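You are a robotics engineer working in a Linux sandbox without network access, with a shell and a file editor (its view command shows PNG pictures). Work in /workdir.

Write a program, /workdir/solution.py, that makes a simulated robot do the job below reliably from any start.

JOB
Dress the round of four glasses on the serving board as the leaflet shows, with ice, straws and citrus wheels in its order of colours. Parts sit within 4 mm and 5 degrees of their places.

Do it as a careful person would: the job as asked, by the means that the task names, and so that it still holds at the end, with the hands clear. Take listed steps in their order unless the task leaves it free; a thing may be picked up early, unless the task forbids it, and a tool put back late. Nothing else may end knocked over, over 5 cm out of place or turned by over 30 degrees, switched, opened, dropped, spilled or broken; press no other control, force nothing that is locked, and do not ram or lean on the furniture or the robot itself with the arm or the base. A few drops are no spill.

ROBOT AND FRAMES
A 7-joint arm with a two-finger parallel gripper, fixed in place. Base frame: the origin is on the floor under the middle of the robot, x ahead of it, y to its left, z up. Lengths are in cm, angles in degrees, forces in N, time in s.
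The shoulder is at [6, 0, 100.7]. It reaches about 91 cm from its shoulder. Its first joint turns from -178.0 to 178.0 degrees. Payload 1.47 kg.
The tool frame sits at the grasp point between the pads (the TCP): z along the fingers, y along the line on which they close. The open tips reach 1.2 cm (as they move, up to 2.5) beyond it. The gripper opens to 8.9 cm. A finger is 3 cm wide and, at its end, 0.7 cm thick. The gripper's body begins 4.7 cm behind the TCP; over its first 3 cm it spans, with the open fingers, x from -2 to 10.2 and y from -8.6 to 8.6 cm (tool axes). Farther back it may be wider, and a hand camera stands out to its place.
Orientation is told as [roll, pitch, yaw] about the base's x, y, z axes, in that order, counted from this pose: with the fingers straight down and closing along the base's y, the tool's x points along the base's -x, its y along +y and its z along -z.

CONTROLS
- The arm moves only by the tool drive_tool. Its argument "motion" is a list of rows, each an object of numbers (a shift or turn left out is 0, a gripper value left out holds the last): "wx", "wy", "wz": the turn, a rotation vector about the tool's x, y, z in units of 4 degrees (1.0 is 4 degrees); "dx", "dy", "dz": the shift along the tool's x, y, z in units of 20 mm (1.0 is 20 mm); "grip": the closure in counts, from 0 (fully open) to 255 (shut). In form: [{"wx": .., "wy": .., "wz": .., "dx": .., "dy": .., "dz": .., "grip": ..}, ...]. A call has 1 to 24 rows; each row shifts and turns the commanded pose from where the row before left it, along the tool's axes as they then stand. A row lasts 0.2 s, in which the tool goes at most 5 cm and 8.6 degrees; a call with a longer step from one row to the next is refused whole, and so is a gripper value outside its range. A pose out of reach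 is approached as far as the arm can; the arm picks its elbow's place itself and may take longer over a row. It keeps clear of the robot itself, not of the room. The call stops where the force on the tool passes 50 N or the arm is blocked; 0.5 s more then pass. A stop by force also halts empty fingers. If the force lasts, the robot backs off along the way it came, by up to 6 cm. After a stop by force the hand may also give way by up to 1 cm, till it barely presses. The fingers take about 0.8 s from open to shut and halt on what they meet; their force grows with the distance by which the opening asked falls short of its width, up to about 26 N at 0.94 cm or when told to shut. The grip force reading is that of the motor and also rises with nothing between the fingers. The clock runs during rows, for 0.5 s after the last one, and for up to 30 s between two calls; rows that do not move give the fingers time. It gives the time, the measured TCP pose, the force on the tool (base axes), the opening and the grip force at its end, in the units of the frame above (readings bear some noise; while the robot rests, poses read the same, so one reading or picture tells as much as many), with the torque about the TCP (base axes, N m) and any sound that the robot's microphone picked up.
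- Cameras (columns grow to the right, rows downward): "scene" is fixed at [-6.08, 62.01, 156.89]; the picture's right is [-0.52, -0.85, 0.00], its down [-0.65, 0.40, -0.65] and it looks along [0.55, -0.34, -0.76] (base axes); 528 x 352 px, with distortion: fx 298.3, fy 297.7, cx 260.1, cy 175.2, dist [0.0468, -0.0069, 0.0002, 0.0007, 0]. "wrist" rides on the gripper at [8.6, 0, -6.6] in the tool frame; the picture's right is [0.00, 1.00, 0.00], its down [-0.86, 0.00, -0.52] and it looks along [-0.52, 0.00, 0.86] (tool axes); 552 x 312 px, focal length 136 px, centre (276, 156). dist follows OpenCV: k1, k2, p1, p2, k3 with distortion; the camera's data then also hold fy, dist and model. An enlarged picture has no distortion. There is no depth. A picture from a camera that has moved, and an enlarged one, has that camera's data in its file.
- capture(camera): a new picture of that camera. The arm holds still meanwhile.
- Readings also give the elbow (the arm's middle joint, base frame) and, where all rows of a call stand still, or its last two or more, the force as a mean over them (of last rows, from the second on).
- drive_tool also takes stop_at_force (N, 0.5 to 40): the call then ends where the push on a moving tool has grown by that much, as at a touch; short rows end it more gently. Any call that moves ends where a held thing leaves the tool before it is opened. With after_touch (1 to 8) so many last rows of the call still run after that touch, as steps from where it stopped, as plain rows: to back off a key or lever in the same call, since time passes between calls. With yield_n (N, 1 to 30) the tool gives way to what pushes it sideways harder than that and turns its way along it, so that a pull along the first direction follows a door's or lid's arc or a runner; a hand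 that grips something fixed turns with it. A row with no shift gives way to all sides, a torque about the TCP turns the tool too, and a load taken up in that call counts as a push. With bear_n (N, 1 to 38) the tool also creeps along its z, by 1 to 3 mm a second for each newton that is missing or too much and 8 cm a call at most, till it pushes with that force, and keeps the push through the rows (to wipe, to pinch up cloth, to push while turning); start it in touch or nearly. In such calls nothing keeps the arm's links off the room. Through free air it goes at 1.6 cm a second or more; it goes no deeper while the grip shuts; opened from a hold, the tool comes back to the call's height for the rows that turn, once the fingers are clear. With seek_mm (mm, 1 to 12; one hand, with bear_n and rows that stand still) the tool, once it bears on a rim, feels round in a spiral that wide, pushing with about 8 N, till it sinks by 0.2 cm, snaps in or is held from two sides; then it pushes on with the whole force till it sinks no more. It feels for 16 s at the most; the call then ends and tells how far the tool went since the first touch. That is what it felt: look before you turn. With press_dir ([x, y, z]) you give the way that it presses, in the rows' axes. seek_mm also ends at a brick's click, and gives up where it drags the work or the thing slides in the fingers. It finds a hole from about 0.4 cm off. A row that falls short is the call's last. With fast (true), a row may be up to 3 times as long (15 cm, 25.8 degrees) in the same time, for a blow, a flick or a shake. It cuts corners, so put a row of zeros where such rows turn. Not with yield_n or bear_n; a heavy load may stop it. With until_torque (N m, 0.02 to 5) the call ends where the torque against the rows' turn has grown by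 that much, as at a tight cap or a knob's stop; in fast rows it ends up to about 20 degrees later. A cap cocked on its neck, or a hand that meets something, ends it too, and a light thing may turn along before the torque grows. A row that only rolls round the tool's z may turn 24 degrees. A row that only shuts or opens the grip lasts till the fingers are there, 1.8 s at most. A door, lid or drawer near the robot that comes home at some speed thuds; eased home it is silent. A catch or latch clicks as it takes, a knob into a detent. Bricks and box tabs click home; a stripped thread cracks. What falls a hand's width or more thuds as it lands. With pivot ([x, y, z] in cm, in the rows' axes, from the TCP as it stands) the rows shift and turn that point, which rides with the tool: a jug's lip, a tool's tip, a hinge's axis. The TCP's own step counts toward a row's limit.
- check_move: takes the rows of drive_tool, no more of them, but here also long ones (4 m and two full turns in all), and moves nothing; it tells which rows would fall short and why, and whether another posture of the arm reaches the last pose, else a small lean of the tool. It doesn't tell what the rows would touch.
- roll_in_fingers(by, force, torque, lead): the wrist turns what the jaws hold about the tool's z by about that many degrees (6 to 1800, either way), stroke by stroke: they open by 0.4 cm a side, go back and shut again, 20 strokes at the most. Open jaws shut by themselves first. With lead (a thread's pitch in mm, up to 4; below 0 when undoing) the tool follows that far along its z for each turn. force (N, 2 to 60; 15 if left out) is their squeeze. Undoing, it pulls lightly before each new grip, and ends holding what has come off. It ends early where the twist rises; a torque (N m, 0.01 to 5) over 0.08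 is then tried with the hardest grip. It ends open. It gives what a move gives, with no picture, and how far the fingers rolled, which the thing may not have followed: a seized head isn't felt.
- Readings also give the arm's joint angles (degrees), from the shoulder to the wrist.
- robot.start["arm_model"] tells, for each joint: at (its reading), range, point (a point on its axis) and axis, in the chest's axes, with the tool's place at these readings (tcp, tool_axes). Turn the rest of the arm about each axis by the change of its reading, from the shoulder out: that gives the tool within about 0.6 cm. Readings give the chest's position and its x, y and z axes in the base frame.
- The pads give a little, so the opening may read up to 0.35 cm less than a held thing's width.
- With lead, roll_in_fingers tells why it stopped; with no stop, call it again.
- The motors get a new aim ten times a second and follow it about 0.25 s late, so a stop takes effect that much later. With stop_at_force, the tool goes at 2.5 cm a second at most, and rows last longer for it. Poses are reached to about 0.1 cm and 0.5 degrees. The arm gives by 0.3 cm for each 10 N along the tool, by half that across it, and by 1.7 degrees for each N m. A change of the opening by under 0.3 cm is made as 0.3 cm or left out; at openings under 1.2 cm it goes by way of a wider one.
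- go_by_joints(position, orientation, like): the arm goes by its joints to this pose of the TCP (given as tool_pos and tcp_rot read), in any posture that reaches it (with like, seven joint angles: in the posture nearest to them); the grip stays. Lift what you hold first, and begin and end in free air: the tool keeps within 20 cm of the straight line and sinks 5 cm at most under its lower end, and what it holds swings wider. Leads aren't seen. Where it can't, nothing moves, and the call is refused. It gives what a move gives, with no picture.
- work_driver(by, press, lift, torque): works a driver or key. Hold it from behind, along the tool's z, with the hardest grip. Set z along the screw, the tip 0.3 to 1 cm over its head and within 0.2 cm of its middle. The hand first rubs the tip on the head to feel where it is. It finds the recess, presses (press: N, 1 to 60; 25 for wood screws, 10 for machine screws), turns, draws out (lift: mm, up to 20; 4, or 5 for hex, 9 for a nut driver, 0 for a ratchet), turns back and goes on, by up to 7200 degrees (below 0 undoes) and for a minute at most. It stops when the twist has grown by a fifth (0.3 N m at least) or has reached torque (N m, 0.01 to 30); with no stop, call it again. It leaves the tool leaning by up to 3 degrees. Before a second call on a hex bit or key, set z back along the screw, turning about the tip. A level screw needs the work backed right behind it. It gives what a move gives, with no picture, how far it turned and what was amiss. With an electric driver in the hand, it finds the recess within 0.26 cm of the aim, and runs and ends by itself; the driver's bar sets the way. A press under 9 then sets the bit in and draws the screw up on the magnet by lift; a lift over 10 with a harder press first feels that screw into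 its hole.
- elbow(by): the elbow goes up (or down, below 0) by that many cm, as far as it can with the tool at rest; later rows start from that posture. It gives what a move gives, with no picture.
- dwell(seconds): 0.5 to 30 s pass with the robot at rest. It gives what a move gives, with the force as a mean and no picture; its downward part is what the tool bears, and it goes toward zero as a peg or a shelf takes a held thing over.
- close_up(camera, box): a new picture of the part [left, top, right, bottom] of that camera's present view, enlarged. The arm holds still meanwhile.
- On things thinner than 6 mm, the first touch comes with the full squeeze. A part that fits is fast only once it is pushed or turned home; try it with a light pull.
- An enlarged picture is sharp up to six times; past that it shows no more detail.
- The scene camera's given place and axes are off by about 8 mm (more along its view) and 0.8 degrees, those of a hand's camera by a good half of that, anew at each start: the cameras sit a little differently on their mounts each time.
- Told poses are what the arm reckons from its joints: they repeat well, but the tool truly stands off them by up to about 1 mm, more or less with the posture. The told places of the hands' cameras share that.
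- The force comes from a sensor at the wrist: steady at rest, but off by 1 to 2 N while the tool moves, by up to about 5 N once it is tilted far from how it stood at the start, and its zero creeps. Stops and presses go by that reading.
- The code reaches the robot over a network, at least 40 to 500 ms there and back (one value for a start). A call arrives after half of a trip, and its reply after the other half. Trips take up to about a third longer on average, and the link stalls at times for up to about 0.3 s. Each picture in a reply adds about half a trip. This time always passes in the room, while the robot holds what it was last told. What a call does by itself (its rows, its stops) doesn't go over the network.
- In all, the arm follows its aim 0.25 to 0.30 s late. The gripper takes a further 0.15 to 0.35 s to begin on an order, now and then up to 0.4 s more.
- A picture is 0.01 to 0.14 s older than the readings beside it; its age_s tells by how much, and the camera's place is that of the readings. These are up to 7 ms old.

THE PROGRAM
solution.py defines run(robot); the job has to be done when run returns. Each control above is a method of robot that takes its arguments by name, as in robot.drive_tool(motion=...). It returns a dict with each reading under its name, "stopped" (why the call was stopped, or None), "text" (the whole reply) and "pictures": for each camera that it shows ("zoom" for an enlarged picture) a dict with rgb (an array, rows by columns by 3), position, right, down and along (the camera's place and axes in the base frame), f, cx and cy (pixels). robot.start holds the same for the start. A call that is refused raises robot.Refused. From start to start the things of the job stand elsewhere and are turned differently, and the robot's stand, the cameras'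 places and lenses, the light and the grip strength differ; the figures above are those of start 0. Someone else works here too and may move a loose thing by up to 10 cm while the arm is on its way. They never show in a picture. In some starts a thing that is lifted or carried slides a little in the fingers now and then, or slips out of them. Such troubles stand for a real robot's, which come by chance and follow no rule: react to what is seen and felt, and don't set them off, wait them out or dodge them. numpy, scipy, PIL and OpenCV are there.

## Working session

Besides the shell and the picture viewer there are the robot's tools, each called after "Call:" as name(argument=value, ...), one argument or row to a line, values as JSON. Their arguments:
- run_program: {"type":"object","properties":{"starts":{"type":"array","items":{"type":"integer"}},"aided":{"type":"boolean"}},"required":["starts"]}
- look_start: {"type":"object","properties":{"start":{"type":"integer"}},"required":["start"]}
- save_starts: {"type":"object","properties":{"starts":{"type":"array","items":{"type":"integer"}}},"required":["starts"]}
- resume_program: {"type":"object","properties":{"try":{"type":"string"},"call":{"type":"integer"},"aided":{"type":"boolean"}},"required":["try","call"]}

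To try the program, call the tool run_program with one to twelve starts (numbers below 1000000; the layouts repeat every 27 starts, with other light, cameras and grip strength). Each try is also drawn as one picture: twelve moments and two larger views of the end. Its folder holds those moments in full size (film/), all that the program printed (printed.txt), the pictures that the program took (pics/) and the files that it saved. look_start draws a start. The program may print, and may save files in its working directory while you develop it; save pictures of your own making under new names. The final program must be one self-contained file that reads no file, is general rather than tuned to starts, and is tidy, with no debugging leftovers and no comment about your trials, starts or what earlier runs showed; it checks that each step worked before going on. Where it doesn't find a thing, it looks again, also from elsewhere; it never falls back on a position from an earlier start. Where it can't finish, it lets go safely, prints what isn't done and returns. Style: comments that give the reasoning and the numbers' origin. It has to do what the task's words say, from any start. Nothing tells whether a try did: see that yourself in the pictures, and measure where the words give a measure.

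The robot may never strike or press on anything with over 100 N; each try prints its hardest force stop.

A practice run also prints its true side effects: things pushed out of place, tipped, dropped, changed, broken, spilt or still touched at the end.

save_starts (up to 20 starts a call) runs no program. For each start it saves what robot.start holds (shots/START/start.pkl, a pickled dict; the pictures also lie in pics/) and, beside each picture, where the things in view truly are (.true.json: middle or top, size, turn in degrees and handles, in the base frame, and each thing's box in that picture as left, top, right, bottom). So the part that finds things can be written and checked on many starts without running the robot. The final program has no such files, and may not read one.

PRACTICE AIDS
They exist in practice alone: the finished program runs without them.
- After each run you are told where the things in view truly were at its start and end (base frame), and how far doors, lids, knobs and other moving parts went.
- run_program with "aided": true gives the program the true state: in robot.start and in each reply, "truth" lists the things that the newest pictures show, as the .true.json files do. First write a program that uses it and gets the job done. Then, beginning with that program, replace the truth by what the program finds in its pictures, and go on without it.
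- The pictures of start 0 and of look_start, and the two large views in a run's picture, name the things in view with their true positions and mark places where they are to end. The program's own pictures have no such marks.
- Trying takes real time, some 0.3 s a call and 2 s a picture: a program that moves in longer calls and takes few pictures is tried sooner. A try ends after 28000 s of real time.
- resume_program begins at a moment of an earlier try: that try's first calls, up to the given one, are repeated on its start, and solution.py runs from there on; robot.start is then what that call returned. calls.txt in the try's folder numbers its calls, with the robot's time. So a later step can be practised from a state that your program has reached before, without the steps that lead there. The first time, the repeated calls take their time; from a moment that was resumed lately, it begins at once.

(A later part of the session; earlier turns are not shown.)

```bash
cd /workdir; wc -l src/*.py; ls runs | tail -20
```

```text
   142 src/a_head.py
   426 src/b_see.py
    60 src/c_glass.py
   107 src/d_ice.py
   140 src/e_garnish.py
   116 src/f_room.py
   298 src/g_arm.py
   236 src/h_find.py
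   232 src/i_hand.py
   325 src/j_job.py
  2082 total
025_start5
025_start6
025_start7
025_start8
026_start11
026_start12
026_start13
026_start16
026_start3
026_start9
027_start11
027_start13
027_start14
027_start17
028_start0
028_start10
028_start15
028_start18
028_start19
028_start2
```

```bash
cd /workdir; cat src/a_head.py src/b_see.py
```

```text
"""Dress a round of four highball glasses on the serving board, as the leaflet shows.

The steps follow the leaflet: glasses into the recesses, an ice block into each glass, a straw
behind each block, the citrus wheels onto the rims.  Everything is measured with the wrist camera,
whose mounting error is first calibrated on the board.  Each part is measured where it stands, again
in the fingers, and again where it was put; what is off is put right before the next step.

Lengths are in cm and angles in degrees.  The board's frame has x along the row of recesses, to the
right for someone who faces the brass plate, and y away from the plate.
"""
import itertools
from collections import namedtuple

import cv2
import numpy as np
from scipy.spatial.transform import Rotation

# ---------------------------------------------------------------------------------------------
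# The things of the job (sizes measured on the parts)
# ---------------------------------------------------------------------------------------------
TABLE_GUESS = 74.0          # usual table height; only the first guess for the calibration
MAT = 0.6                   # thickness of the bar mat, on which glasses and ice may stand
BOARD = np.array([35.0, 9.1, 2.2])
RECESS_R, RECESS_DEPTH, PITCH = 2.9, 1.0, 8.5
GLASS_R, GLASS_H, GLASS_FLOOR = 2.75, 13.5, 1.2
RIM_R = 2.65                # middle line of the 2 mm wall
ICE_W, ICE_H, ICE_ROUNDING = 2.8, 8.8, 0.2
STRAW_R, STRAW_H = 0.35, 19.0
WHEEL_R, WHEEL_T = 2.4, 0.7
WHEEL_HANG = 0.6            # a wheel's middle hangs this far under the edge that carries it
LEAFLET = np.array([42.2, 30.3])
LEAFLET_SLOPE, LEAFLET_FOOT = 60.3, 0.4

# Hues as angles in the plane of log(red / green) and log(green / blue): on the parts, and in print.
HUES = {"green": 134.0, "yellow": 85.0, "orange": 59.0, "blue": -131.0}
STRAW_INKS = {"green": 128.0, "yellow": 58.0, "orange": 12.0, "blue": -95.0}
WHEEL_INKS = {"green": 101.0, "yellow": 81.0, "orange": 52.0, None: None}

# Places, from the leaflet's view from above, scaled by the board's length; (x, y) from the middle
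# of each recess.
ICE_AT = np.array([0.0, -0.1])
STRAW_AT = np.array([0.0, 1.95])
WHEEL_AT = np.array([2.62, 0.0])

OPEN = 8.88                 # the gripper at 0 counts; it is shut at 255
SLIDE = 2.5                 # how far a carried part may slide in the fingers and still be held
UP = np.array([0.0, 0.0, 1.0])


class Trouble(Exception):
    """A step did not work out; the text says what was seen or felt."""


# ---------------------------------------------------------------------------------------------
# Geometry
# ---------------------------------------------------------------------------------------------
def unit(v):
    return v / np.maximum(np.linalg.norm(v, axis=-1, keepdims=True), 1e-9)


def heading(angle):
    """The level unit vector at this angle from the base's x."""
    a = np.radians(angle)
    return np.stack([np.cos(a), np.sin(a), np.zeros_like(a)], -1)


def bearing(v):
    return np.degrees(np.arctan2(v[..., 1], v[..., 0]))


def wrap(angle, period=360.0):
    return (angle + period / 2) % period - period / 2


def at_height(point, z):
    return np.array([point[0], point[1], z], float)


def apart(a, b):
    """Distance seen from above."""
    return float(np.hypot(a[0] - b[0], a[1] - b[1]))


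def turn(rotvec):
    """Rotation matrix for a rotation vector in degrees."""
    return cv2.Rodrigues(np.radians(np.asarray(rotvec, float)))[0]


def turn_of(matrix):
    return Rotation.from_matrix(matrix).as_rotvec(degrees=True)


def angle_between(a, b):
    return float(np.degrees(np.arccos(np.clip(unit(a) @ unit(b), -1, 1))))


def swing(a, b):
    """The shortest rotation that takes direction a to direction b."""
    return turn(unit(np.cross(a, b)) * angle_between(a, b))


class Pose:
    """A place p and axes R (columns); a @ b chains poses, a(points) maps points outwards."""

    def __init__(self, p, R=None):
        self.p = np.array(p, float)
        self.R = np.eye(3) if R is None else R

    def __matmul__(self, other):
        return Pose(self(other.p), self.R @ other.R)

    def __call__(self, points):
        return np.asarray(points, float) @ self.R.T + self.p

    def inverse(self):
        return Pose(-self.R.T @ self.p, self.R.T)

    def shifted(self, by):
        return Pose(self.p + by, self.R)

    def lifted_to(self, z):
        return Pose(at_height(self.p, z), self.R)

    def nudged(self, x):
        """Moved by x[:3] and turned by x[3:6] (degrees), both along its own axes."""
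        return self @ Pose(x[:3], turn(x[3:6]))

    @property
    def axis(self):
        return self.R[:, 2]

    @property
    def yaw(self):
        return float(bearing(self.R[:, 0]))

    @property
    def tilt(self):
        return angle_between(self.axis, UP)


def upright(point, yaw=0.0):
    return Pose(point, turn(UP * yaw))


# ---------------------------------------------------------------------------------------------
# Pictures and the fitting of outlines to them
# ---------------------------------------------------------------------------------------------
class View:
    """A picture with its camera; `told` is the camera pose that the robot reported."""

    def __init__(self, picture, mount=np.zeros(6)):
        self.rgb = np.asarray(picture["rgb"], np.float32)
        axes = np.stack([picture[k] for k in ("right", "down", "along")], 1)
        self.told = Pose(picture["position"], Rotation.from_matrix(axes).as_matrix())
        self.camera = self.told.nudged(mount)
        self.f = float(picture["f"])
        # The told centre counts from the picture's edge, array indices from a pixel's middle.
        self.centre = np.array([picture["cx"], picture["cy"]], float) - 0.5
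        self.k1 = float(picture["dist"][0]) if "dist" in picture else 0.0
        self.colours = np.log(cv2.GaussianBlur(self.rgb, (0, 0), 0.6) + 20)
        self.maps = {}
        self.fingers = None

    def project(self, points, camera=None):
        camera = camera or self.camera
        local = (points - camera.p) @ camera.R
        flat = local[..., :2] / np.maximum(local[..., 2:], 1e-3)
        if self.k1:
            flat = flat * (1 + self.k1 * np.minimum((flat ** 2).sum(-1, keepdims=True), 2))
        return flat * self.f + self.centre

    def inside(self, uv, margin=2):
        h, w = self.rgb.shape[:2]
        return ((uv[..., 0] > margin) & (uv[..., 0] < w - 1 - margin)
                & (uv[..., 1] > margin) & (uv[..., 1] < h - 1 - margin))

    def clear(self, uv):
        """Whether these pixels show the room rather than the fingers."""
        free = np.ones(uv.shape[:-1], bool)
        if self.fingers is not None:
            free = sample(self.fingers, uv) < 0.5
        return free

    def ray(self, uv):
        flat = (np.asarray(uv, float) - self.centre) / self.f
        return unit(np.concatenate([flat, np.ones_like(flat[..., :1])], -1) @ self.camera.R.T)

    def pixels_per_cm(self, point):
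        return self.f / max((point - self.camera.p) @ self.camera.axis, 1.0)

    def map(self, name):
        """A channel of the picture; logarithms make contrasts independent of the exposure."""
        if name not in self.maps:
            r, g, b = cv2.split(self.colours)
            self.maps[name] = {"light": (r + g + b) / 3, "red": r - g, "blue": b,
                               "pale": b - r, "icy": b - r / 2}[name]
        return self.maps[name]


def sample(image, uv):
    """Bilinear samples at pixel positions of any array shape."""
    flat = np.clip(uv, -1e4, 1e4).astype(np.float32)
    flat = flat if uv.ndim == 3 else flat.reshape(-1, 1, 2)
    values = cv2.remap(image, flat, None, cv2.INTER_LINEAR, borderMode=cv2.BORDER_REPLICATE)
    return values.reshape(uv.shape[:-1] + image.shape[2:])


def plan_grid(frame, xs, ys, z):
    """Points of a level grid in a frame, at height z; rows run along y."""
    x, y = np.meshgrid(xs, ys)
    points = frame(np.stack([x, y, np.zeros_like(x)], -1))
    points[..., 2] = z
    return points


class Area:
    """A rectangle of the table, given by its spans along the x and y of a level frame."""

    def __init__(self, frame, x_span, y_span):
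        self.frame, self.x_span, self.y_span = frame, x_span, y_span

    def grid(self, cell, z):
        return plan_grid(self.frame, np.arange(*self.x_span, cell), np.arange(*self.y_span, cell), z)

    def holds(self, point):
        x, y, _ = self.frame.inverse()(point)
        return self.x_span[0] <= x <= self.x_span[1] and self.y_span[0] <= y <= self.y_span[1]


def around(point, radius):
    return Area(upright(point), (-radius, radius), (-radius, radius))


def peaks(score, count, spacing):
    """Row, column and value of the highest peaks that lie at least `spacing` cells apart."""
    score = score.astype(np.float32)
    found = []
    for _ in range(count):
        row, col = np.unravel_index(np.argmax(score), score.shape)
        found.append((row, col, float(score[row, col])))
        cv2.circle(score, (int(col), int(row)), int(spacing), -1e9, -1)
    return found


def circle(radius, count=48):
    """Points of a circle in the xy plane, and their outward directions."""
    out = heading(np.arange(count) * 360.0 / count)
    return out * radius, out


def rectangle(length, width, step, inset):
    """Points on the sides of a rectangle in the xy plane, and their outward directions."""
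    points, outs = [], []
    for k in range(4):
        out, along = heading(90.0 * k), heading(90.0 * k + 90)
        depth, span = (length, width) if k % 2 == 0 else (width, length)
        offsets = np.linspace(-1, 1, int(span / step) + 1) * (span / 2 - inset)
        points.append(out * depth / 2 + offsets[:, None] * along)
        outs.append(np.tile(out, (len(offsets), 1)))
    return np.vstack(points), np.vstack(outs)


def edge_field(views, grid, channel):
    """Mean direction in which a channel rises, for edges that lie at the grid's height.

    Only the direction counts, so that a faint outline of the right shape beats a glaring edge.
    """
    rise, count = np.zeros((2,) + grid.shape[:2], np.float32), 0
    for view in views:
        uv = view.project(grid)
        seen = view.inside(uv) & view.clear(uv)
        slopes = np.gradient(cv2.GaussianBlur(sample(view.map(channel), uv), (0, 0), 1.0))
        rise += slopes[::-1] / (np.hypot(*slopes) + 0.015) * seen
        count = count + seen
    return rise / (np.maximum(count, 1) + 0.3).astype(np.float32)


def match_outline(field, cell, points, rises, yaws):
    """For each cell, how well the field rises as given at the outline's points; and at what yaw."""
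    half = int(np.linalg.norm(points, axis=1).max() / cell) + 2
    scores = []
    for yaw in yaws:
        axes = turn(UP * yaw)
        cols, rows = (np.round(points @ axes.T / cell).astype(int) + half).T[:2]
        scores.append(0)
        for k in range(2):
            kernel = np.zeros((2 * half + 1,) * 2, np.float32)
            np.add.at(kernel, (rows, cols), (rises @ axes.T)[:, k] / len(points))
            scores[-1] += cv2.filter2D(field[k], -1, kernel, borderType=cv2.BORDER_CONSTANT)
    return np.max(scores, 0), yaws[np.argmax(scores, 0)]


def across(view, points, tangents, outs, camera=None):
    """Pixels of outline points and the picture's unit normals there, pointing outwards."""
    uv = view.project(points, camera)
    along = unit(view.project(points + 0.01 * tangents, camera) - uv)
    normal = along[..., ::-1] * [1, -1]
    outward = view.project(points + 0.01 * outs, camera) - uv
    return uv, normal * np.where((normal * outward).sum(-1, keepdims=True) < 0, -1, 1)


PROFILE_STEP = 0.5  # pixels between the samples of a profile across an outline
POINT_WEIGHT = 0.5  # neighbouring points err alike, so each counts as good to 1.4 pixels only


def blur_along(profiles, sigma):
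    sigma /= PROFILE_STEP
    return cv2.GaussianBlur(profiles, (2 * int(3 * sigma) + 1, 1), sigma)


def slope(profiles, sigma=0.7):
    """Change of a profile from 1 pixel inside to 1 pixel outside."""
    smooth = blur_along(profiles, sigma)
    return np.roll(smooth, -2, 1) - np.roll(smooth, 2, 1)


def ridge(profiles, width):
    """How much a line of this width (pixels) outshines both of its sides."""
    smooth = blur_along(profiles, max(0.5, width / 4))
    k = int(round((0.6 * width + 1.0) / PROFILE_STEP))
    over_left, over_right = smooth - np.roll(smooth, k, 1), smooth - np.roll(smooth, -k, 1)
    return 0.75 * np.minimum(over_left, over_right) + 0.25 * np.maximum(over_left, over_right)


def band(profiles, width):
    """A profile's mean over a band of this width (pixels), less that of 2 pixels on either side."""
    half = width / PROFILE_STEP / 2
    x = np.abs(np.arange(-int(half) - 5, int(half) + 6))
    inner = np.clip(half + 0.5 - x, 0, 1)
    outer = np.clip(half + 4.5 - x, 0, 1) - inner
    return cv2.filter2D(profiles, -1, np.float32([inner / inner.sum() - outer / outer.sum()]))


def unlike(colours, colour, brightness=0.3):
    """Distance between logarithmic colours, in which brightness counts for less than hue."""
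    gap = colours - colour
    mean = gap.mean(-1, keepdims=True)
    return np.sqrt(((gap - mean) ** 2).sum(-1) + brightness * mean[..., 0] ** 2).astype(np.float32)


def strongest(view, uv, normal, reach, respond, floor):
    """How far along each normal, within `reach` pixels, the response peaks; and a weight for it."""
    pad = 18
    offsets = np.arange(-np.ceil(reach) - pad, np.ceil(reach) + pad + 0.1, PROFILE_STEP)
    response = respond(view, uv[:, None] + offsets[None, :, None] * normal[:, None])
    # Saturating the response keeps one glaring edge from beating the nearer, right one.
    liked = np.tanh(response / (4 * floor)) * (1 - 0.4 * (offsets / reach) ** 2)
    is_peak = (response >= np.roll(response, 1, 1)) & (response >= np.roll(response, -1, 1))
    liked[~is_peak | (np.abs(offsets) > reach)] = -1
    best = np.clip(liked.argmax(1), 1, len(offsets) - 2)
    rows = np.arange(len(uv))
    left, mid, right = (response[rows, best + k] for k in (-1, 0, 1))
    bend = np.minimum(left - 2 * mid + right, -1e-9)
    shift = offsets[best] + PROFILE_STEP * np.clip(0.5 * (left - right) / bend, -1, 1)
    weight = np.clip(mid / floor - 0.5, 0, 1) * (liked[rows, best] > 0)
    return shift, weight


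def fit_outline(views, outline, spread, reaches, respond, floor, slack=0.001):
    """Fit the parameters x of a model, starting from zero, to its edges in several pictures.

    outline(x, view) gives pixels and normals of the model's edge points, and a mask of those to be
    used.  `spread` is how large each parameter may plausibly be, `reaches` the search range in
    pixels for each round.  Each picture may slide by about `slack` pixels, which keeps the arm's
    own error out of a part's tilt.  Returns x and, for each view, the share of the points in the
    picture that lie on an edge (nan where hardly any are in it).
    """
    size = len(spread)
    spread = np.r_[spread, [slack] * 2 * len(views)]
    x = np.zeros(len(spread))
    for reach in reaches:
        misses, weights, slopes, used = [], [], [], []
        for i, view in enumerate(views):
            slide = slice(size + 2 * i, size + 2 * i + 2)
            uv, normal, use = outline(x[:size], view)
            change = np.zeros((len(uv), len(x)))
            for k, step in enumerate(np.eye(size) * 1e-3):
                change[:, k] = ((outline(x[:size] + step, view)[0] - uv) * normal).sum(1) / 1e-3
            change[:, slide] = normal
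            uv = uv + x[slide]
            use = use & view.inside(uv) & view.clear(uv)
            miss, weight = strongest(view, uv, normal, reach, respond, floor)
            misses.append(miss)
            weights.append(weight * use)
            slopes.append(change)
            used.append(use)
        # Least squares in which points far from the consensus lose their say (Cauchy weights).
        change, miss, step = np.vstack(slopes), np.concatenate(misses), np.zeros(len(x))
        for tolerance in np.geomspace(reach, max(0.5, reach / 5), 8):
            weight = np.concatenate(weights) / (1 + ((miss - change @ step) / tolerance) ** 2)
            weighted = change.T * weight * POINT_WEIGHT
            step = np.linalg.solve(weighted @ change + np.diag(spread ** -2.0),
                                   weighted @ miss - x / spread ** 2)
        x += step
    support = [np.sum((np.abs(miss - change @ step) < 1.2) * weight) / use.sum()
               if use.sum() >= 8 else np.nan
               for miss, change, weight, use in zip(misses, slopes, weights, used)]
    return x[:size], np.array(support)


def narrowing(first, last):
    """Search ranges that shrink to 0.6 of their size from round to round."""
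    return list(np.geomspace(first, last, int(np.log(last / first) / np.log(0.6)) + 2))


def slack(views):
    return 1.0 if len(views) > 1 else 0.001


def overall(support):
    """Support over all views that show a thing; a single view counts for less than several."""
    return float(np.nansum(support) / (np.sum(support >= 0) + 0.3))


def showing(views, point):
    return [view for view in views if view.inside(view.project(point))]


def mean_support(support):
    return 0.0 if np.isnan(support).all() else float(np.nanmean(support))


def best_fit(fits):
    """Of several pairs (pose, support), the one with the most support."""
    return max(fits, key=lambda fit: mean_support(fit[1]))


# ---------------------------------------------------------------------------------------------
# The board, and the camera's calibration on it
# ---------------------------------------------------------------------------------------------
def spot_board(views, area, z):
    """Score and rough pose of the board's top: four dark discs in a row."""
    cell = 0.35
    grid = area.grid(cell, z)
    points, outs, is_side = board_edges()
    score, yaw = match_outline(edge_field(views, grid, "light"), cell, points[~is_side],
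                               outs[~is_side], np.arange(0, 180, 3.0))
    row, col, value = peaks(score, 1, 1)[0]
    return value, upright(grid[row, col], area.frame.yaw + yaw[row, col])


def respot_board(views, near):
    """Rough pose of a board that is near this pose, and about the same way round."""
    board = spot_board(views, around(near.p, 32), near.p[2])[1]
    return upright(board.p, near.yaw + wrap(board.yaw - near.yaw, 180))


def recess_x(index):
    return PITCH * (index - 1.5)


def board_edges():
    ring, ring_out = circle(RECESS_R, 32)
    sides, sides_out = rectangle(BOARD[0], BOARD[1], 0.6, 0.6)
    # The brass plate, 6 cm long, spoils the middle of a long side.
    clear = (np.abs(sides[:, 0]) > 3.5)
    points = np.vstack([ring + [recess_x(i), 0, 0] for i in range(4)] + [sides[clear]])
    outs = np.vstack([ring_out] * 4 + [sides_out[clear]])
    return points, outs, np.arange(len(points)) >= 4 * len(ring)


def fit_board(views, board, mount=None, reaches=(12, 7, 4, 2, 2)):
    """Pose of the board's top; with `mount` given, also the camera's mounting error.

    The recesses are darker than the top, and the top is darker than the table.  Of the outer edges
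    only those count that hide their side face, as the side's lower edge would mislead.
    """
    points, outs, is_side = board_edges()

    def pose_of(x):
        return upright(board.p + x[:3], board.yaw + x[3])

    def outline(x, view):
        pose = pose_of(x)
        camera = view.camera if mount is None else view.told.nudged(mount + x[4:])
        world, out = pose(points), outs @ pose.R.T
        facing = ((camera.p - world) * out).sum(1)
        uv, normal = across(view, world, np.cross(UP, out), out, camera)
        return uv, normal, ~is_side | (facing < 1.0)

    def respond(view, uv):
        return slope(sample(view.map("light"), uv))

    # The mounting is told to be off by about 5 mm and half a degree.
    spread = [9, 9, 0.002, 30] if mount is None else [9, 9, 3, 30] + [1.0] * 6
    x, support = fit_outline(views, outline, spread, reaches, respond, 0.04)
    return pose_of(x), None if mount is None else mount + x[4:], support


def plate_contrast(views, board):
    """How much yellower than the rest of that side the middle of the board's -y side is."""
    x, z = np.meshgrid(np.arange(-8, 8.1, 0.25), np.arange(-1.7, -0.3, 0.2))
    points = board(np.stack([x, np.full_like(x, -BOARD[1] / 2 - 0.05), z], -1))
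    contrasts = [0.0]
    for view in views:
        uv = view.project(points)
        if unit(view.camera.p - board([0, -BOARD[1] / 2, 0])) @ board.R[:, 1] < -0.05 \
                and view.inside(uv).all():
            rgb = sample(view.rgb, uv)
            yellow = (rgb[..., 1] - rgb[..., 2]).mean(0) / view.rgb.mean()
            parts = [np.median(yellow[np.abs(x[0] - at) < 1.1]) for at in (-1.2, 1.2, -5, 5)]
            contrasts.append(min(parts[:2]) - max(parts[2:]))
    return float(max(contrasts))


# ---------------------------------------------------------------------------------------------
# The leaflet: its pose is that of the middle of its lower edge, with y up the page
# ---------------------------------------------------------------------------------------------
def find_leaflet(views, area, table):
    """Score and pose of the leaflet, whose lower edge is a white line 42 cm long."""
    cell = 0.4
    grid = area.grid(cell, table + LEAFLET_FOOT)
    along = np.arange(-26, 26.1, cell)
    rises = np.where(np.abs(along) < LEAFLET[0] / 2, 1.0, -1.0)[:, None] * [0, 1, 0]
    score, yaw = match_outline(edge_field(views, grid, "icy"), cell, along[:, None] * [1, 0, 0],
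                               rises, np.arange(-45, 45, 1.5))
    row, col, _ = peaks(score, 1, 1)[0]
    foot = upright(grid[row, col], area.frame.yaw + yaw[row, col])
    points, outs = rectangle(LEAFLET[0], LEAFLET[1], 1.0, 1.0)
    points += [0, LEAFLET[1] / 2, 0]

    def page(x):
        return foot.nudged([x[0], x[1], 0, 0, 0, x[2]]).nudged([0, 0, 0, LEAFLET_SLOPE, 0, 0])

    def outline(x, view):
        pose = page(x)
        out = outs @ pose.R.T
        # Higher up, the page stands against the equally white window sill.
        use = (points[:, 1] < 18) & ((view.camera.p - pose.p) @ pose.axis > 3)
        return across(view, pose(points), np.cross(pose.axis, out), out) + (use,)

    def respond(view, uv):
        return -slope(sample(view.map("icy"), uv))

    x, support = fit_outline(views, outline, [3, 2, 3], narrowing(20, 2), respond, 0.04, 1.0)
    return overall(support), page(x)


def read_leaflet(view, page):
    """The straws' and wheels' colours from left to right, from the picture of the finished round.

    That picture shows the first glass's straw at (-7.0, 11.1) on the page and its wheel at
    (-6.0, 9.1); the other glasses follow in steps of (3.13, -0.36).  Each colour is there once, so
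    the order that suits all four best is taken.  Returns the worst misfit in hue, and both orders.
    """
    def patch(x, y, width, height):
        xs, ys = np.meshgrid(np.arange(-width, width, 0.04), np.arange(-height, height, 0.08))
        return sample(view.colours, view.project(page(np.stack([x + xs, y + ys, 0 * xs], -1))))

    paper = np.median(patch(-2, 13, 5, 0.3), (0, 1))

    def ink(colours):
        """Mean chroma of the most colourful tenth; the paper gives the white balance."""
        chroma = -np.diff((colours - paper).reshape(-1, 3), axis=1)
        return chroma[np.argsort(-np.linalg.norm(chroma, axis=1))[:len(chroma) // 10]].mean(0)

    def misfit(chroma, hue):
        # A printed wheel has a chroma of about 0.5, and bare paper one under 0.03.
        return 200 * np.linalg.norm(chroma) if hue is None else abs(wrap(bearing(chroma) - hue))

    worst, orders = 0, []
    for hues, x, y, size in (STRAW_INKS, -7.0, 11.1, (0.7, 0.6)), (WHEEL_INKS, -6.0, 9.1, (0.3, 0.5)):
        inks = [ink(patch(x + 3.13 * i, y - 0.36 * i, *size)) for i in range(4)]
        misfits = {order: [misfit(chroma, hues[name]) for chroma, name in zip(inks, order)]
                   for order in itertools.permutations(hues)}
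        orders.append(min(misfits, key=lambda order: np.square(misfits[order]).sum()))
        worst = max(worst, *misfits[orders[-1]])
    return worst, orders[0], orders[1]
```

```bash
cd /workdir; cat src/c_glass.py src/d_ice.py src/e_garnish.py src/f_room.py
```

```text
# ---------------------------------------------------------------------------------------------
# Glasses: a pose is that of the rim's middle, with z along the glass
# ---------------------------------------------------------------------------------------------
def shifted(image, offset):
    """The image as seen from `offset` cells (x, y) farther on."""
    matrix = np.float32([[1, 0, -offset[0]], [0, 1, -offset[1]]])
    return cv2.warpAffine(image, matrix, image.shape[::-1], borderMode=cv2.BORDER_REPLICATE)


def spot_glasses(views, area, table):
    """Scores and rough poses of glasses.  A rim is a thin ring, bright in the blue channel."""
    cell = 0.2
    grid = area.grid(cell, table + GLASS_H + MAT / 2)
    total, count = np.zeros((2,) + grid.shape[:2], np.float32)
    for view in views:
        uv = view.project(grid)
        blue, seen = sample(view.map("blue"), uv), view.inside(uv).astype(np.float32)
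        rings, shares = np.zeros((2,) + blue.shape, np.float32)
        for out in heading(np.arange(0, 180, 15.0))[:, :2]:
            line = blue - np.maximum(shifted(blue, 2 * out), shifted(blue, -2 * out))
            line = np.tanh(np.maximum(line, 0) / 0.06) * seen
            # A cell of slack either way allows for a glass that leans or stands on the mat.
            line = np.max([line, 0.8 * shifted(line, out), 0.8 * shifted(line, -out)], 0)
            for side in (-1, 1):
                rings += shifted(line, side * out * RIM_R / cell) / 24
                shares += shifted(seen, side * out * RIM_R / cell) / 24
        # Clutter raises the score all round; a true ring makes a narrow peak.
        rings = cv2.dilate(rings - cv2.blur(rings, (11, 11)), np.ones((5, 5)))
        total += rings
        count += shares
    score = cv2.GaussianBlur(total / (np.maximum(count, 1) + 0.5), (0, 0), 1.5)
    return [(value, upright(grid[row, col])) for row, col, value in peaks(score, 8, 5 / cell)]


def fit_glass(views, pose, spread, reach):
    """Fit the rim's circle.  `spread` has three shifts and two turns, along the pose's axes."""
    points, outs = circle(RIM_R, 60)

    def outline(x, view):
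        placed = pose.nudged(np.r_[x, 0])
        out = outs @ placed.R.T
        return across(view, placed(points), np.cross(placed.axis, out), out) + (True,)

    def width(view):
        return 0.19 * view.pixels_per_cm(pose.p)

    def bright_line(view, uv):
        return ridge(sample(view.map("blue"), uv), width(view))

    def grey_line(view, uv):
        # Once found, the rim is told by its own grey, for against the leaflet it is the darker.
        grey = np.median(sample(view.colours, view.project(pose(points))), 0)
        return band(-0.3 * np.tanh(unlike(sample(view.colours, uv), grey) / 0.15), width(view))

    for respond, reaches in (bright_line, narrowing(reach, 4)), (grey_line, (4, 2, 2)):
        x, support = fit_outline(views, outline, spread, reaches, respond, 0.04, slack(views))
        pose = pose.nudged(np.r_[x, 0])
    return pose, support


# ---------------------------------------------------------------------------------------------
# Ice blocks: a pose is that of the middle of an end face, with z along the block and out of it
# ---------------------------------------------------------------------------------------------
def block_edges(step):
    """Points on the block's 12 edges, with the normals of the two faces that meet there."""
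    half = np.array([ICE_W, ICE_W, ICE_H]) / 2
    points, first, second = [], [], []
    for a, b, c in (0, 1, 2), (0, 2, 1), (1, 2, 0):
        for sign_a, sign_b in itertools.product((-1, 1), repeat=2):
            # The corners are rounded, so the points keep 4 mm from them.
            for t in np.linspace(-1, 1, int(2 * half[c] / step) + 1) * (half[c] - 0.4):
                one, two = np.eye(3)[a] * sign_a, np.eye(3)[b] * sign_b
                points.append((one + two) * (half - ICE_ROUNDING) + np.eye(3)[c] * t - UP * half)
                first.append(one)
                second.append(two)
    return np.array(points), np.array(first), np.array(second)


def block_outline(view, edges, pose, whole):
    """Pixels and normals of the edge points, and which lie on the silhouette or the upper face."""
    points, first, second = pose(edges[0]), edges[1] @ pose.R.T, edges[2] @ pose.R.T
    sight = unit(view.camera.p - points)
    tangent = np.cross(first, second)
    out = unit(np.cross(tangent, sight))
    if whole:
        use = (sight * first).sum(1) * (sight * second).sum(1) < 0
        outward = first + second
    else:
        use = np.maximum(first[:, 2], second[:, 2]) > 0.75
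        outward = np.where(first[:, 2:] > second[:, 2:], second, first)
    out *= np.sign((out * outward).sum(1, keepdims=True))
    # The brightness falls off 0.4 mm inside the true edge, where the rounding turns away.
    return across(view, points + (ICE_ROUNDING - 0.04) * out, tangent, out) + (use,)


def resting_block(middle, yaw, lying):
    """The pose of a block that stands or lies with its middle at this point."""
    axes = turn(UP * yaw) @ turn([0, 90 * lying, 0])
    return Pose(middle + axes[:, 2] * ICE_H / 2, axes)


def spot_ice(views, area, table):
    """Scores and poses of blocks, best first.  Against wood and mat, ice is bright and bluish."""
    cell, found = 0.25, []
    for lying in False, True:
        height, length = (ICE_W, ICE_H) if lying else (ICE_H, ICE_W)
        grid = area.grid(cell, table + MAT / 3 + height)
        points, outs = rectangle(length, ICE_W, cell, 0.3)
        score, yaws = match_outline(edge_field(views, grid, "icy"), cell, points, -outs,
                                    np.arange(0, 180 if lying else 90, 7.5))
        for row, col, value in peaks(score, 10, 3 / cell):
            middle = grid[row, col] - UP * height / 2
            seeing = showing(views, middle)
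            if value < 0.15 or not seeing:
                continue
            yaw = area.frame.yaw + yaws[row, col]
            spread = [0.2, 1, 1, 15, 0.1, 0.1] if lying else [1, 1, 0.2, 0.1, 0.1, 15]
            pose, support = verify_ice(seeing, resting_block(middle, yaw, lying), spread, 4)
            found.append((overall(support), pose))
    return found


def verify_ice(views, pose, spread, reach):
    """Fit the upper face of a block on the table.  The support also counts the rest of its looks."""
    pose, face = fit_ice(views, pose, spread, reach)
    whole = fit_ice(views, pose, [0.05] * 6, 2, whole=True)[1]
    # The steel rack has a like outline; but across it the brightness varies by 0.35, on ice by 0.1.
    upward = np.round(pose.R[2])
    inner = np.array(list(itertools.product(np.linspace(-0.7, 0.7, 7), repeat=3)))
    points = pose(((1 - np.abs(upward)) * inner + upward - UP) * [ICE_W, ICE_W, ICE_H] / 2)
    uneven = [np.ptp(np.percentile(sample(view.map("icy"), view.project(points)), [10, 90]))
              for view in views]
    return pose, (face + whole) / 2 * np.interp(uneven, [0.2, 0.35], [1.0, 0.6])


def spot_ice_in(views, top):
    """Pose and support of a block in a glass; `top` is where the middle of its upper face belongs."""
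    cell = 0.08
    area = around(top, 3.2)
    grid = area.grid(cell, top[2])
    points, outs = rectangle(ICE_W - 0.1, ICE_W - 0.1, cell, 0.3)
    score, yaws = match_outline(edge_field(views, grid, "icy"), cell, points, -outs, np.arange(0, 90, 5.0))
    # The glass's wall keeps the block's middle within 8 mm of its own.
    score[np.linalg.norm(grid - top, axis=-1) > 1.0] = -1
    return best_fit(fit_ice(views, upright(grid[row, col], yaws[row, col]), [0.2, 0.2, 0.1, 0.1, 0.1, 8], 4)
                    for row, col, _ in peaks(score, 3, 0.3 / cell))


def fit_ice(views, pose, spread, reach, whole=False):
    """Fit the block's upper face, or its whole silhouette.  `spread` has three shifts and three turns.

    It turns about its middle, or, if the silhouette is fitted, about the end that the fingers hold.
    """
    edges = block_edges(0.35)
    end = Pose(UP * (0.5 if whole else ICE_H / 2))
    middle = pose @ end.inverse()

    def outline(x, view):
        return block_outline(view, edges, middle.nudged(x) @ end, whole)

    def respond(view, uv):
        return -slope(sample(view.map("icy"), uv))

    x, support = fit_outline(views, outline, spread, narrowing(reach, 2), respond, 0.025, slack(views))
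    return middle.nudged(x) @ end, support


# ---------------------------------------------------------------------------------------------
# Straws (pose: the upper end, z along the straw) and wheels (pose: the middle, y along the axle)
# ---------------------------------------------------------------------------------------------
def tint(colours, colour):
    """How strongly logarithmic colours show this hue; the wood scores about 0.35 as orange."""
    cos, sin, _ = heading(HUES[colour])
    red, yellow = colours[..., 0] - colours[..., 1], colours[..., 1] - colours[..., 2]
    along, aside = cos * red + sin * yellow, np.abs(cos * yellow - sin * red)
    shade = np.maximum(along - 2 * np.maximum(aside - 0.15 * along, 0), 0)
    if cos > 0:
        # Shaded wood has the warm hues too, but its red stays under about 100 of 255.
        shade *= np.clip((colours[..., 0] - 4.7) / 0.4, 0, 1)
    return shade.astype(np.float32)


def tinted_edge(colour):
    """Response to an edge that has this hue on its inner side, and no more of it outside."""
    def respond(view, uv):
        shade = blur_along(tint(sample(view.colours, uv), colour), 1.0)
        inner, outer = np.roll(shade, 4, 1), np.roll(shade, -4, 1)
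        fitting = np.clip(inner / 0.3, 0, 1) * np.clip((inner - outer + 0.1) / 0.25, 0, 1)
        # The step is taken from plain values, as logarithms would draw it to its darker side.
        step = np.linalg.norm([slope(plane) for plane in cv2.split(sample(view.rgb, uv))], axis=0)
        return fitting * step / 250
    return respond


def cylinder_outline(view, end, axis, radius, length, along):
    """Silhouette of a cylinder that runs from `end` against `axis`.

    Returns the points' pixels and normals, and a mask.  The two sides are sampled at the distances
    `along` from the end; the points of both end circles follow.
    """
    sight = view.camera.p - end
    level = sight - (sight @ axis) * axis
    toward, sine = unit(level), min(radius / max(np.linalg.norm(level), 1e-6), 1.0)
    aside = np.cross(axis, toward)
    grazing = [sine * toward + k * np.sqrt(1 - sine ** 2) * aside for k in (-1, 1)]
    points = [end - along[:, None] * axis + radius * out for out in grazing]
    outs = [np.tile(out, (len(along), 1)) for out in grazing]
    tangents = [np.tile(axis, (2 * len(along), 1))]
    use = [np.full(2 * len(along), sine < 0.5)]
    ring = circle(1.0, 16 if radius < 1 else 48)[0] @ [toward, aside, axis]
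    for middle, face in (end, axis), (end - length * axis, -axis):
        rim = middle + radius * ring
        face_seen = (view.camera.p - middle) @ face > 0
        use.append((ring @ toward > sine) != face_seen)
        points.append(rim)
        outs.append(ring + face)
        tangents.append(np.cross(axis, ring))
    uv, normal = across(view, np.vstack(points), np.vstack(tangents), np.vstack(outs))
    return uv, normal, np.concatenate(use), np.vstack(points)


def spot_tinted(views, area, colour, heights, blur):
    """The likeliest places of a part of this hue that shows at all these heights."""
    cell, total, count = 0.25, 0, 0
    for view in views:
        tints = {name: tint(view.colours, name) for name in HUES}
        # The table fills much of any picture, so what is no stronger than that isn't a part.
        shade = tints[colour] - np.percentile(tints[colour], 75) - 0.08
        shade = np.clip(shade / 0.25, 0, 1) * (tints[colour] >= np.max(list(tints.values()), 0))
        for z in heights:
            grid = area.grid(cell, z)
            uv = view.project(grid)
            seen = view.inside(uv) & view.clear(uv)
            total, count = total + seen * sample(shade.astype(np.float32), uv), count + seen
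    score = (total / (count + 0.5 * len(heights))).astype(np.float32)
    score = cv2.GaussianBlur(score, (0, 0), blur / cell) - cv2.GaussianBlur(score, (0, 0), 2 / cell)
    return [grid[row, col] for row, col, value in peaks(score, 4, 2.5 / cell) if value > 0.03]


def spot_straw(views, area, colour, top):
    """Score and pose of a straw that stands with its end at the height `top`."""
    found = [(0.0, None)]
    for place in spot_tinted(views, area, colour, top - np.linspace(1, 11, 6), 0.25):
        pose = upright(at_height(place, top))
        seeing = showing(views, pose.p - 6 * UP)
        if seeing:
            pose, support = fit_straw(seeing, pose, colour, [1, 1, 0.3, 2, 2], 5)
            found.append((overall(support), pose))
    return max(found, key=lambda entry: entry[0])


def fit_straw(views, pose, colour, spread, reach, shown=(0.0, 11.0)):
    """Fit the stretch `shown` of a straw, counted from its upper end; `spread` as for a glass."""
    along = np.linspace(shown[0] + 0.3, shown[1] - 0.3, 20)
    ends = np.r_[np.ones(40, bool), np.full(16, shown[0] == 0), np.full(16, shown[1] == STRAW_H)]

    def outline(x, view):
        placed = pose.nudged(np.r_[x, 0])
        uv, normal, use, _ = cylinder_outline(view, placed.p, placed.axis, STRAW_R, STRAW_H, along)
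        return uv, normal, use & ends

    x, support = fit_outline(views, outline, spread, narrowing(reach, 2), tinted_edge(colour), 0.04,
                             slack(views))
    return pose.nudged(np.r_[x, 0]), support


def straw_slide(view, pose):
    """How far a held straw has slid.  Its upper end is in deep shade, but keeps its strong colour."""
    aside = unit(np.cross(pose.p - view.camera.p, pose.axis))
    far_edge = pose.p + STRAW_R * np.cross(pose.axis, aside)
    slides, offsets = np.arange(-1, SLIDE, 0.05), np.linspace(-0.2, 0.2, 9)
    points = far_edge - slides[:, None, None] * pose.axis + offsets[:, None] * aside
    # The straws have a chroma of 0.8 or more in the shade; the wood has up to 0.5.
    chroma = np.linalg.norm(np.diff(sample(view.colours, view.project(points))), axis=-1).max(1)
    slide = slides[np.argmax(cv2.blur(chroma, (1, 5)) > 0.6)]
    return slide if 0.3 < abs(slide) and slide > slides[0] else 0.0


def fit_wheel(views, pose, colour, spread, reach):
    """Fit a wheel's upper part, clear of its slit.  `spread`: three shifts, lean and yaw."""
    def moved(x):
        return pose.nudged(np.r_[x[:4], 0, x[4]])

    def outline(x, view):
        placed = moved(x)
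        axle = placed.R[:, 1]
        uv, normal, use, points = cylinder_outline(
            view, placed.p + axle * WHEEL_T / 2, axle, WHEEL_R, WHEEL_T, np.linspace(0.2, 0.5, 4))
        return uv, normal, use & ((points - placed.p) @ placed.axis > -1.2)

    x, support = fit_outline(views, outline, spread, narrowing(reach, 2), tinted_edge(colour), 0.04,
                             slack(views))
    return moved(x), support


def spot_wheel(views, area, colour, z):
    """Score and pose of a wheel that hangs with its middle at the height z."""
    found = [(0.0, None)]
    for place in spot_tinted(views, area, colour, z + np.array([0.5, 1.3, 2.1]), 0.8):
        seeing = showing(views, place)
        for yaw in np.arange(0, 180, 30.0) if seeing else ():
            pose = upright(at_height(place, z), yaw)
            pose, support = fit_wheel(seeing, pose, colour, [1, 1, 0.1, 1, 20], 6)
            found.append((overall(support), pose))
    return max(found, key=lambda entry: entry[0])


# ---------------------------------------------------------------------------------------------
# What stands on the table, and the room that the hand needs
# ---------------------------------------------------------------------------------------------
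class Thing:
    """A thing on the table.

    `score` tells how well it was seen; `served` marks one that has been put in its place on the board.
    """

    # Middle and half sizes in the thing's own frame.  The leaflet's prop is counted in with it.
    BODIES = {
        "glass": (-UP * GLASS_H / 2, [GLASS_R, GLASS_R, GLASS_H / 2]),
        "ice": (-UP * ICE_H / 2, [ICE_W / 2, ICE_W / 2, ICE_H / 2]),
        "straw": (-UP * STRAW_H / 2, [STRAW_R, STRAW_R, STRAW_H / 2]),
        "wheel": (0 * UP, [WHEEL_R, WHEEL_T / 2, WHEEL_R]),
        "board": (-UP * BOARD[2] / 2, BOARD / 2),
        "leaflet": ([0, LEAFLET[1] / 2, -4], [LEAFLET[0] / 2, LEAFLET[1] / 2, 4]),
        "bump": (0 * UP, [0.5, 0.5, 0.5]),
    }

    def __init__(self, kind, pose, colour=None, score=1.0):
        self.kind, self.pose, self.colour, self.score = kind, pose, colour, score
        self.centre, self.half = (np.array(v, float) for v in self.BODIES[kind])
        self.served = False

    def __str__(self):
        return f"{self.colour} {self.kind}" if self.colour else self.kind

    @property
    def middle(self):
        return self.pose(self.centre)

    @property
    def lying(self):
        return abs(self.pose.axis[2]) < 0.7

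    def distance(self, points):
        """Distance of points from the thing's surface, negative inside.  A glass is hollow."""
        x, y, z = np.moveaxis(np.abs((points - self.middle) @ self.pose.R), -1, 0)
        if self.kind == "glass":
            gaps = [np.abs(np.hypot(x, y) - RIM_R) - (GLASS_R - RIM_R), z - self.half[2]]
        elif self.kind == "straw":
            gaps = [np.hypot(x, y) - STRAW_R, z - self.half[2]]
        elif self.kind == "wheel":
            gaps = [np.hypot(x, z) - WHEEL_R, y - self.half[1]]
        else:
            gaps = [x - self.half[0], y - self.half[1], z - self.half[2]]
        return np.linalg.norm(np.maximum(gaps, 0), axis=0) + np.minimum(np.max(gaps, 0), 0)

    def balls(self):
        """Balls (x, y, z, radius) in its own frame that enclose it as it is carried, and may slide."""
        radius = self.half[0] * (1.5 if self.kind == "ice" else 1.1)
        reach = self.half[2] - radius
        return np.array([[*(self.centre + UP * t), radius]
                         for t in np.linspace(-reach - SLIDE, reach, int(reach) + 3)])


def fingertip(width):
    """How far the fingers reach beyond the TCP: 1.2 cm when open, 2.5 cm when shut."""
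    return 1.2 + 1.3 * max(0.0, 1 - (width / OPEN) ** 2) ** 0.8


def finger_balls(width, side):
    """Balls (x, y, z, radius) in the tool's frame that fill one finger: pad, bar and links."""
    y, tip = width / 2, fingertip(width)
    balls = [(x, y + 0.35, tip - back, 0.35) for x in (-1.15, -0.4, 0.4, 1.15) for back in (0.35, 1.1, 1.9)]
    balls += [(x, y + 0.65, tip - back, 0.65) for x in (-0.5, 0.5) for back in (1.5, 2.7, 3.9)]
    balls += [(0, y + 1.5, tip - 4.9, 1.1), (0, y + 3.1, tip - 6.3, 1.15)]
    return np.array(balls) * [1, side, 1, 1]


def finger_mask(view, tool, width):
    """The part of a wrist picture that the fingers cover."""
    mask = np.zeros(view.rgb.shape[:2], np.float32)
    for side in -1, 1:
        balls = finger_balls(width, side)
        corners = np.array(list(itertools.product((-1, 1), repeat=3)))
        hull = balls[:, None, :3] + corners * (balls[:, None, 3:] + [0.25, 0.02, 0.1])
        pixels = view.project(tool(hull.reshape(-1, 3))).clip(-3000, 3000)
        cv2.fillConvexPoly(mask, cv2.convexHull(np.int32(pixels)), 1.0)
    return mask


# The rest of the hand, as measured in pictures of it: body, wrist, plug box, camera and bracket.
BODY_BALLS = np.array([(0, y, -6.8, 2.1) for y in (-2.6, 0, 2.6)] + [(0, 0, -10, 3.6)]
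                      + [(0, 0, z, 4.3) for z in (-14, -18, -22, -26)]
                      + [(-4.4, 0, z, 2.3) for z in (-9.6, -11)]
                      + [(8.6, 0, -6.8, 2.1), (6.2, 0, -9, 1.8), (4, 0, -11, 1.8)])


class Room:
    """The table's height and all things that have been found on it."""

    def __init__(self):
        self.table = TABLE_GUESS
        self.things = []
        # The hand travels over anything that it may not know of: the leaflet, until that is found.
        self.headroom = 28.0

    def add(self, kind, pose, colour=None):
        self.things.append(Thing(kind, pose, colour))
        return self.things[-1]

    def loose(self, kind, colour=None):
        return [thing for thing in self.things
                if (thing.kind, thing.colour, thing.served) == (kind, colour, False)]

    def gap(self, centres, radii, without=()):
        """For each set of balls, its least distance from any thing."""
        gaps = np.full(centres.shape[:-1], 99.0)
        for thing in self.things:
            if thing not in without:
                gaps = np.minimum(gaps, thing.distance(centres))
        return (gaps - radii).min(-1)
```

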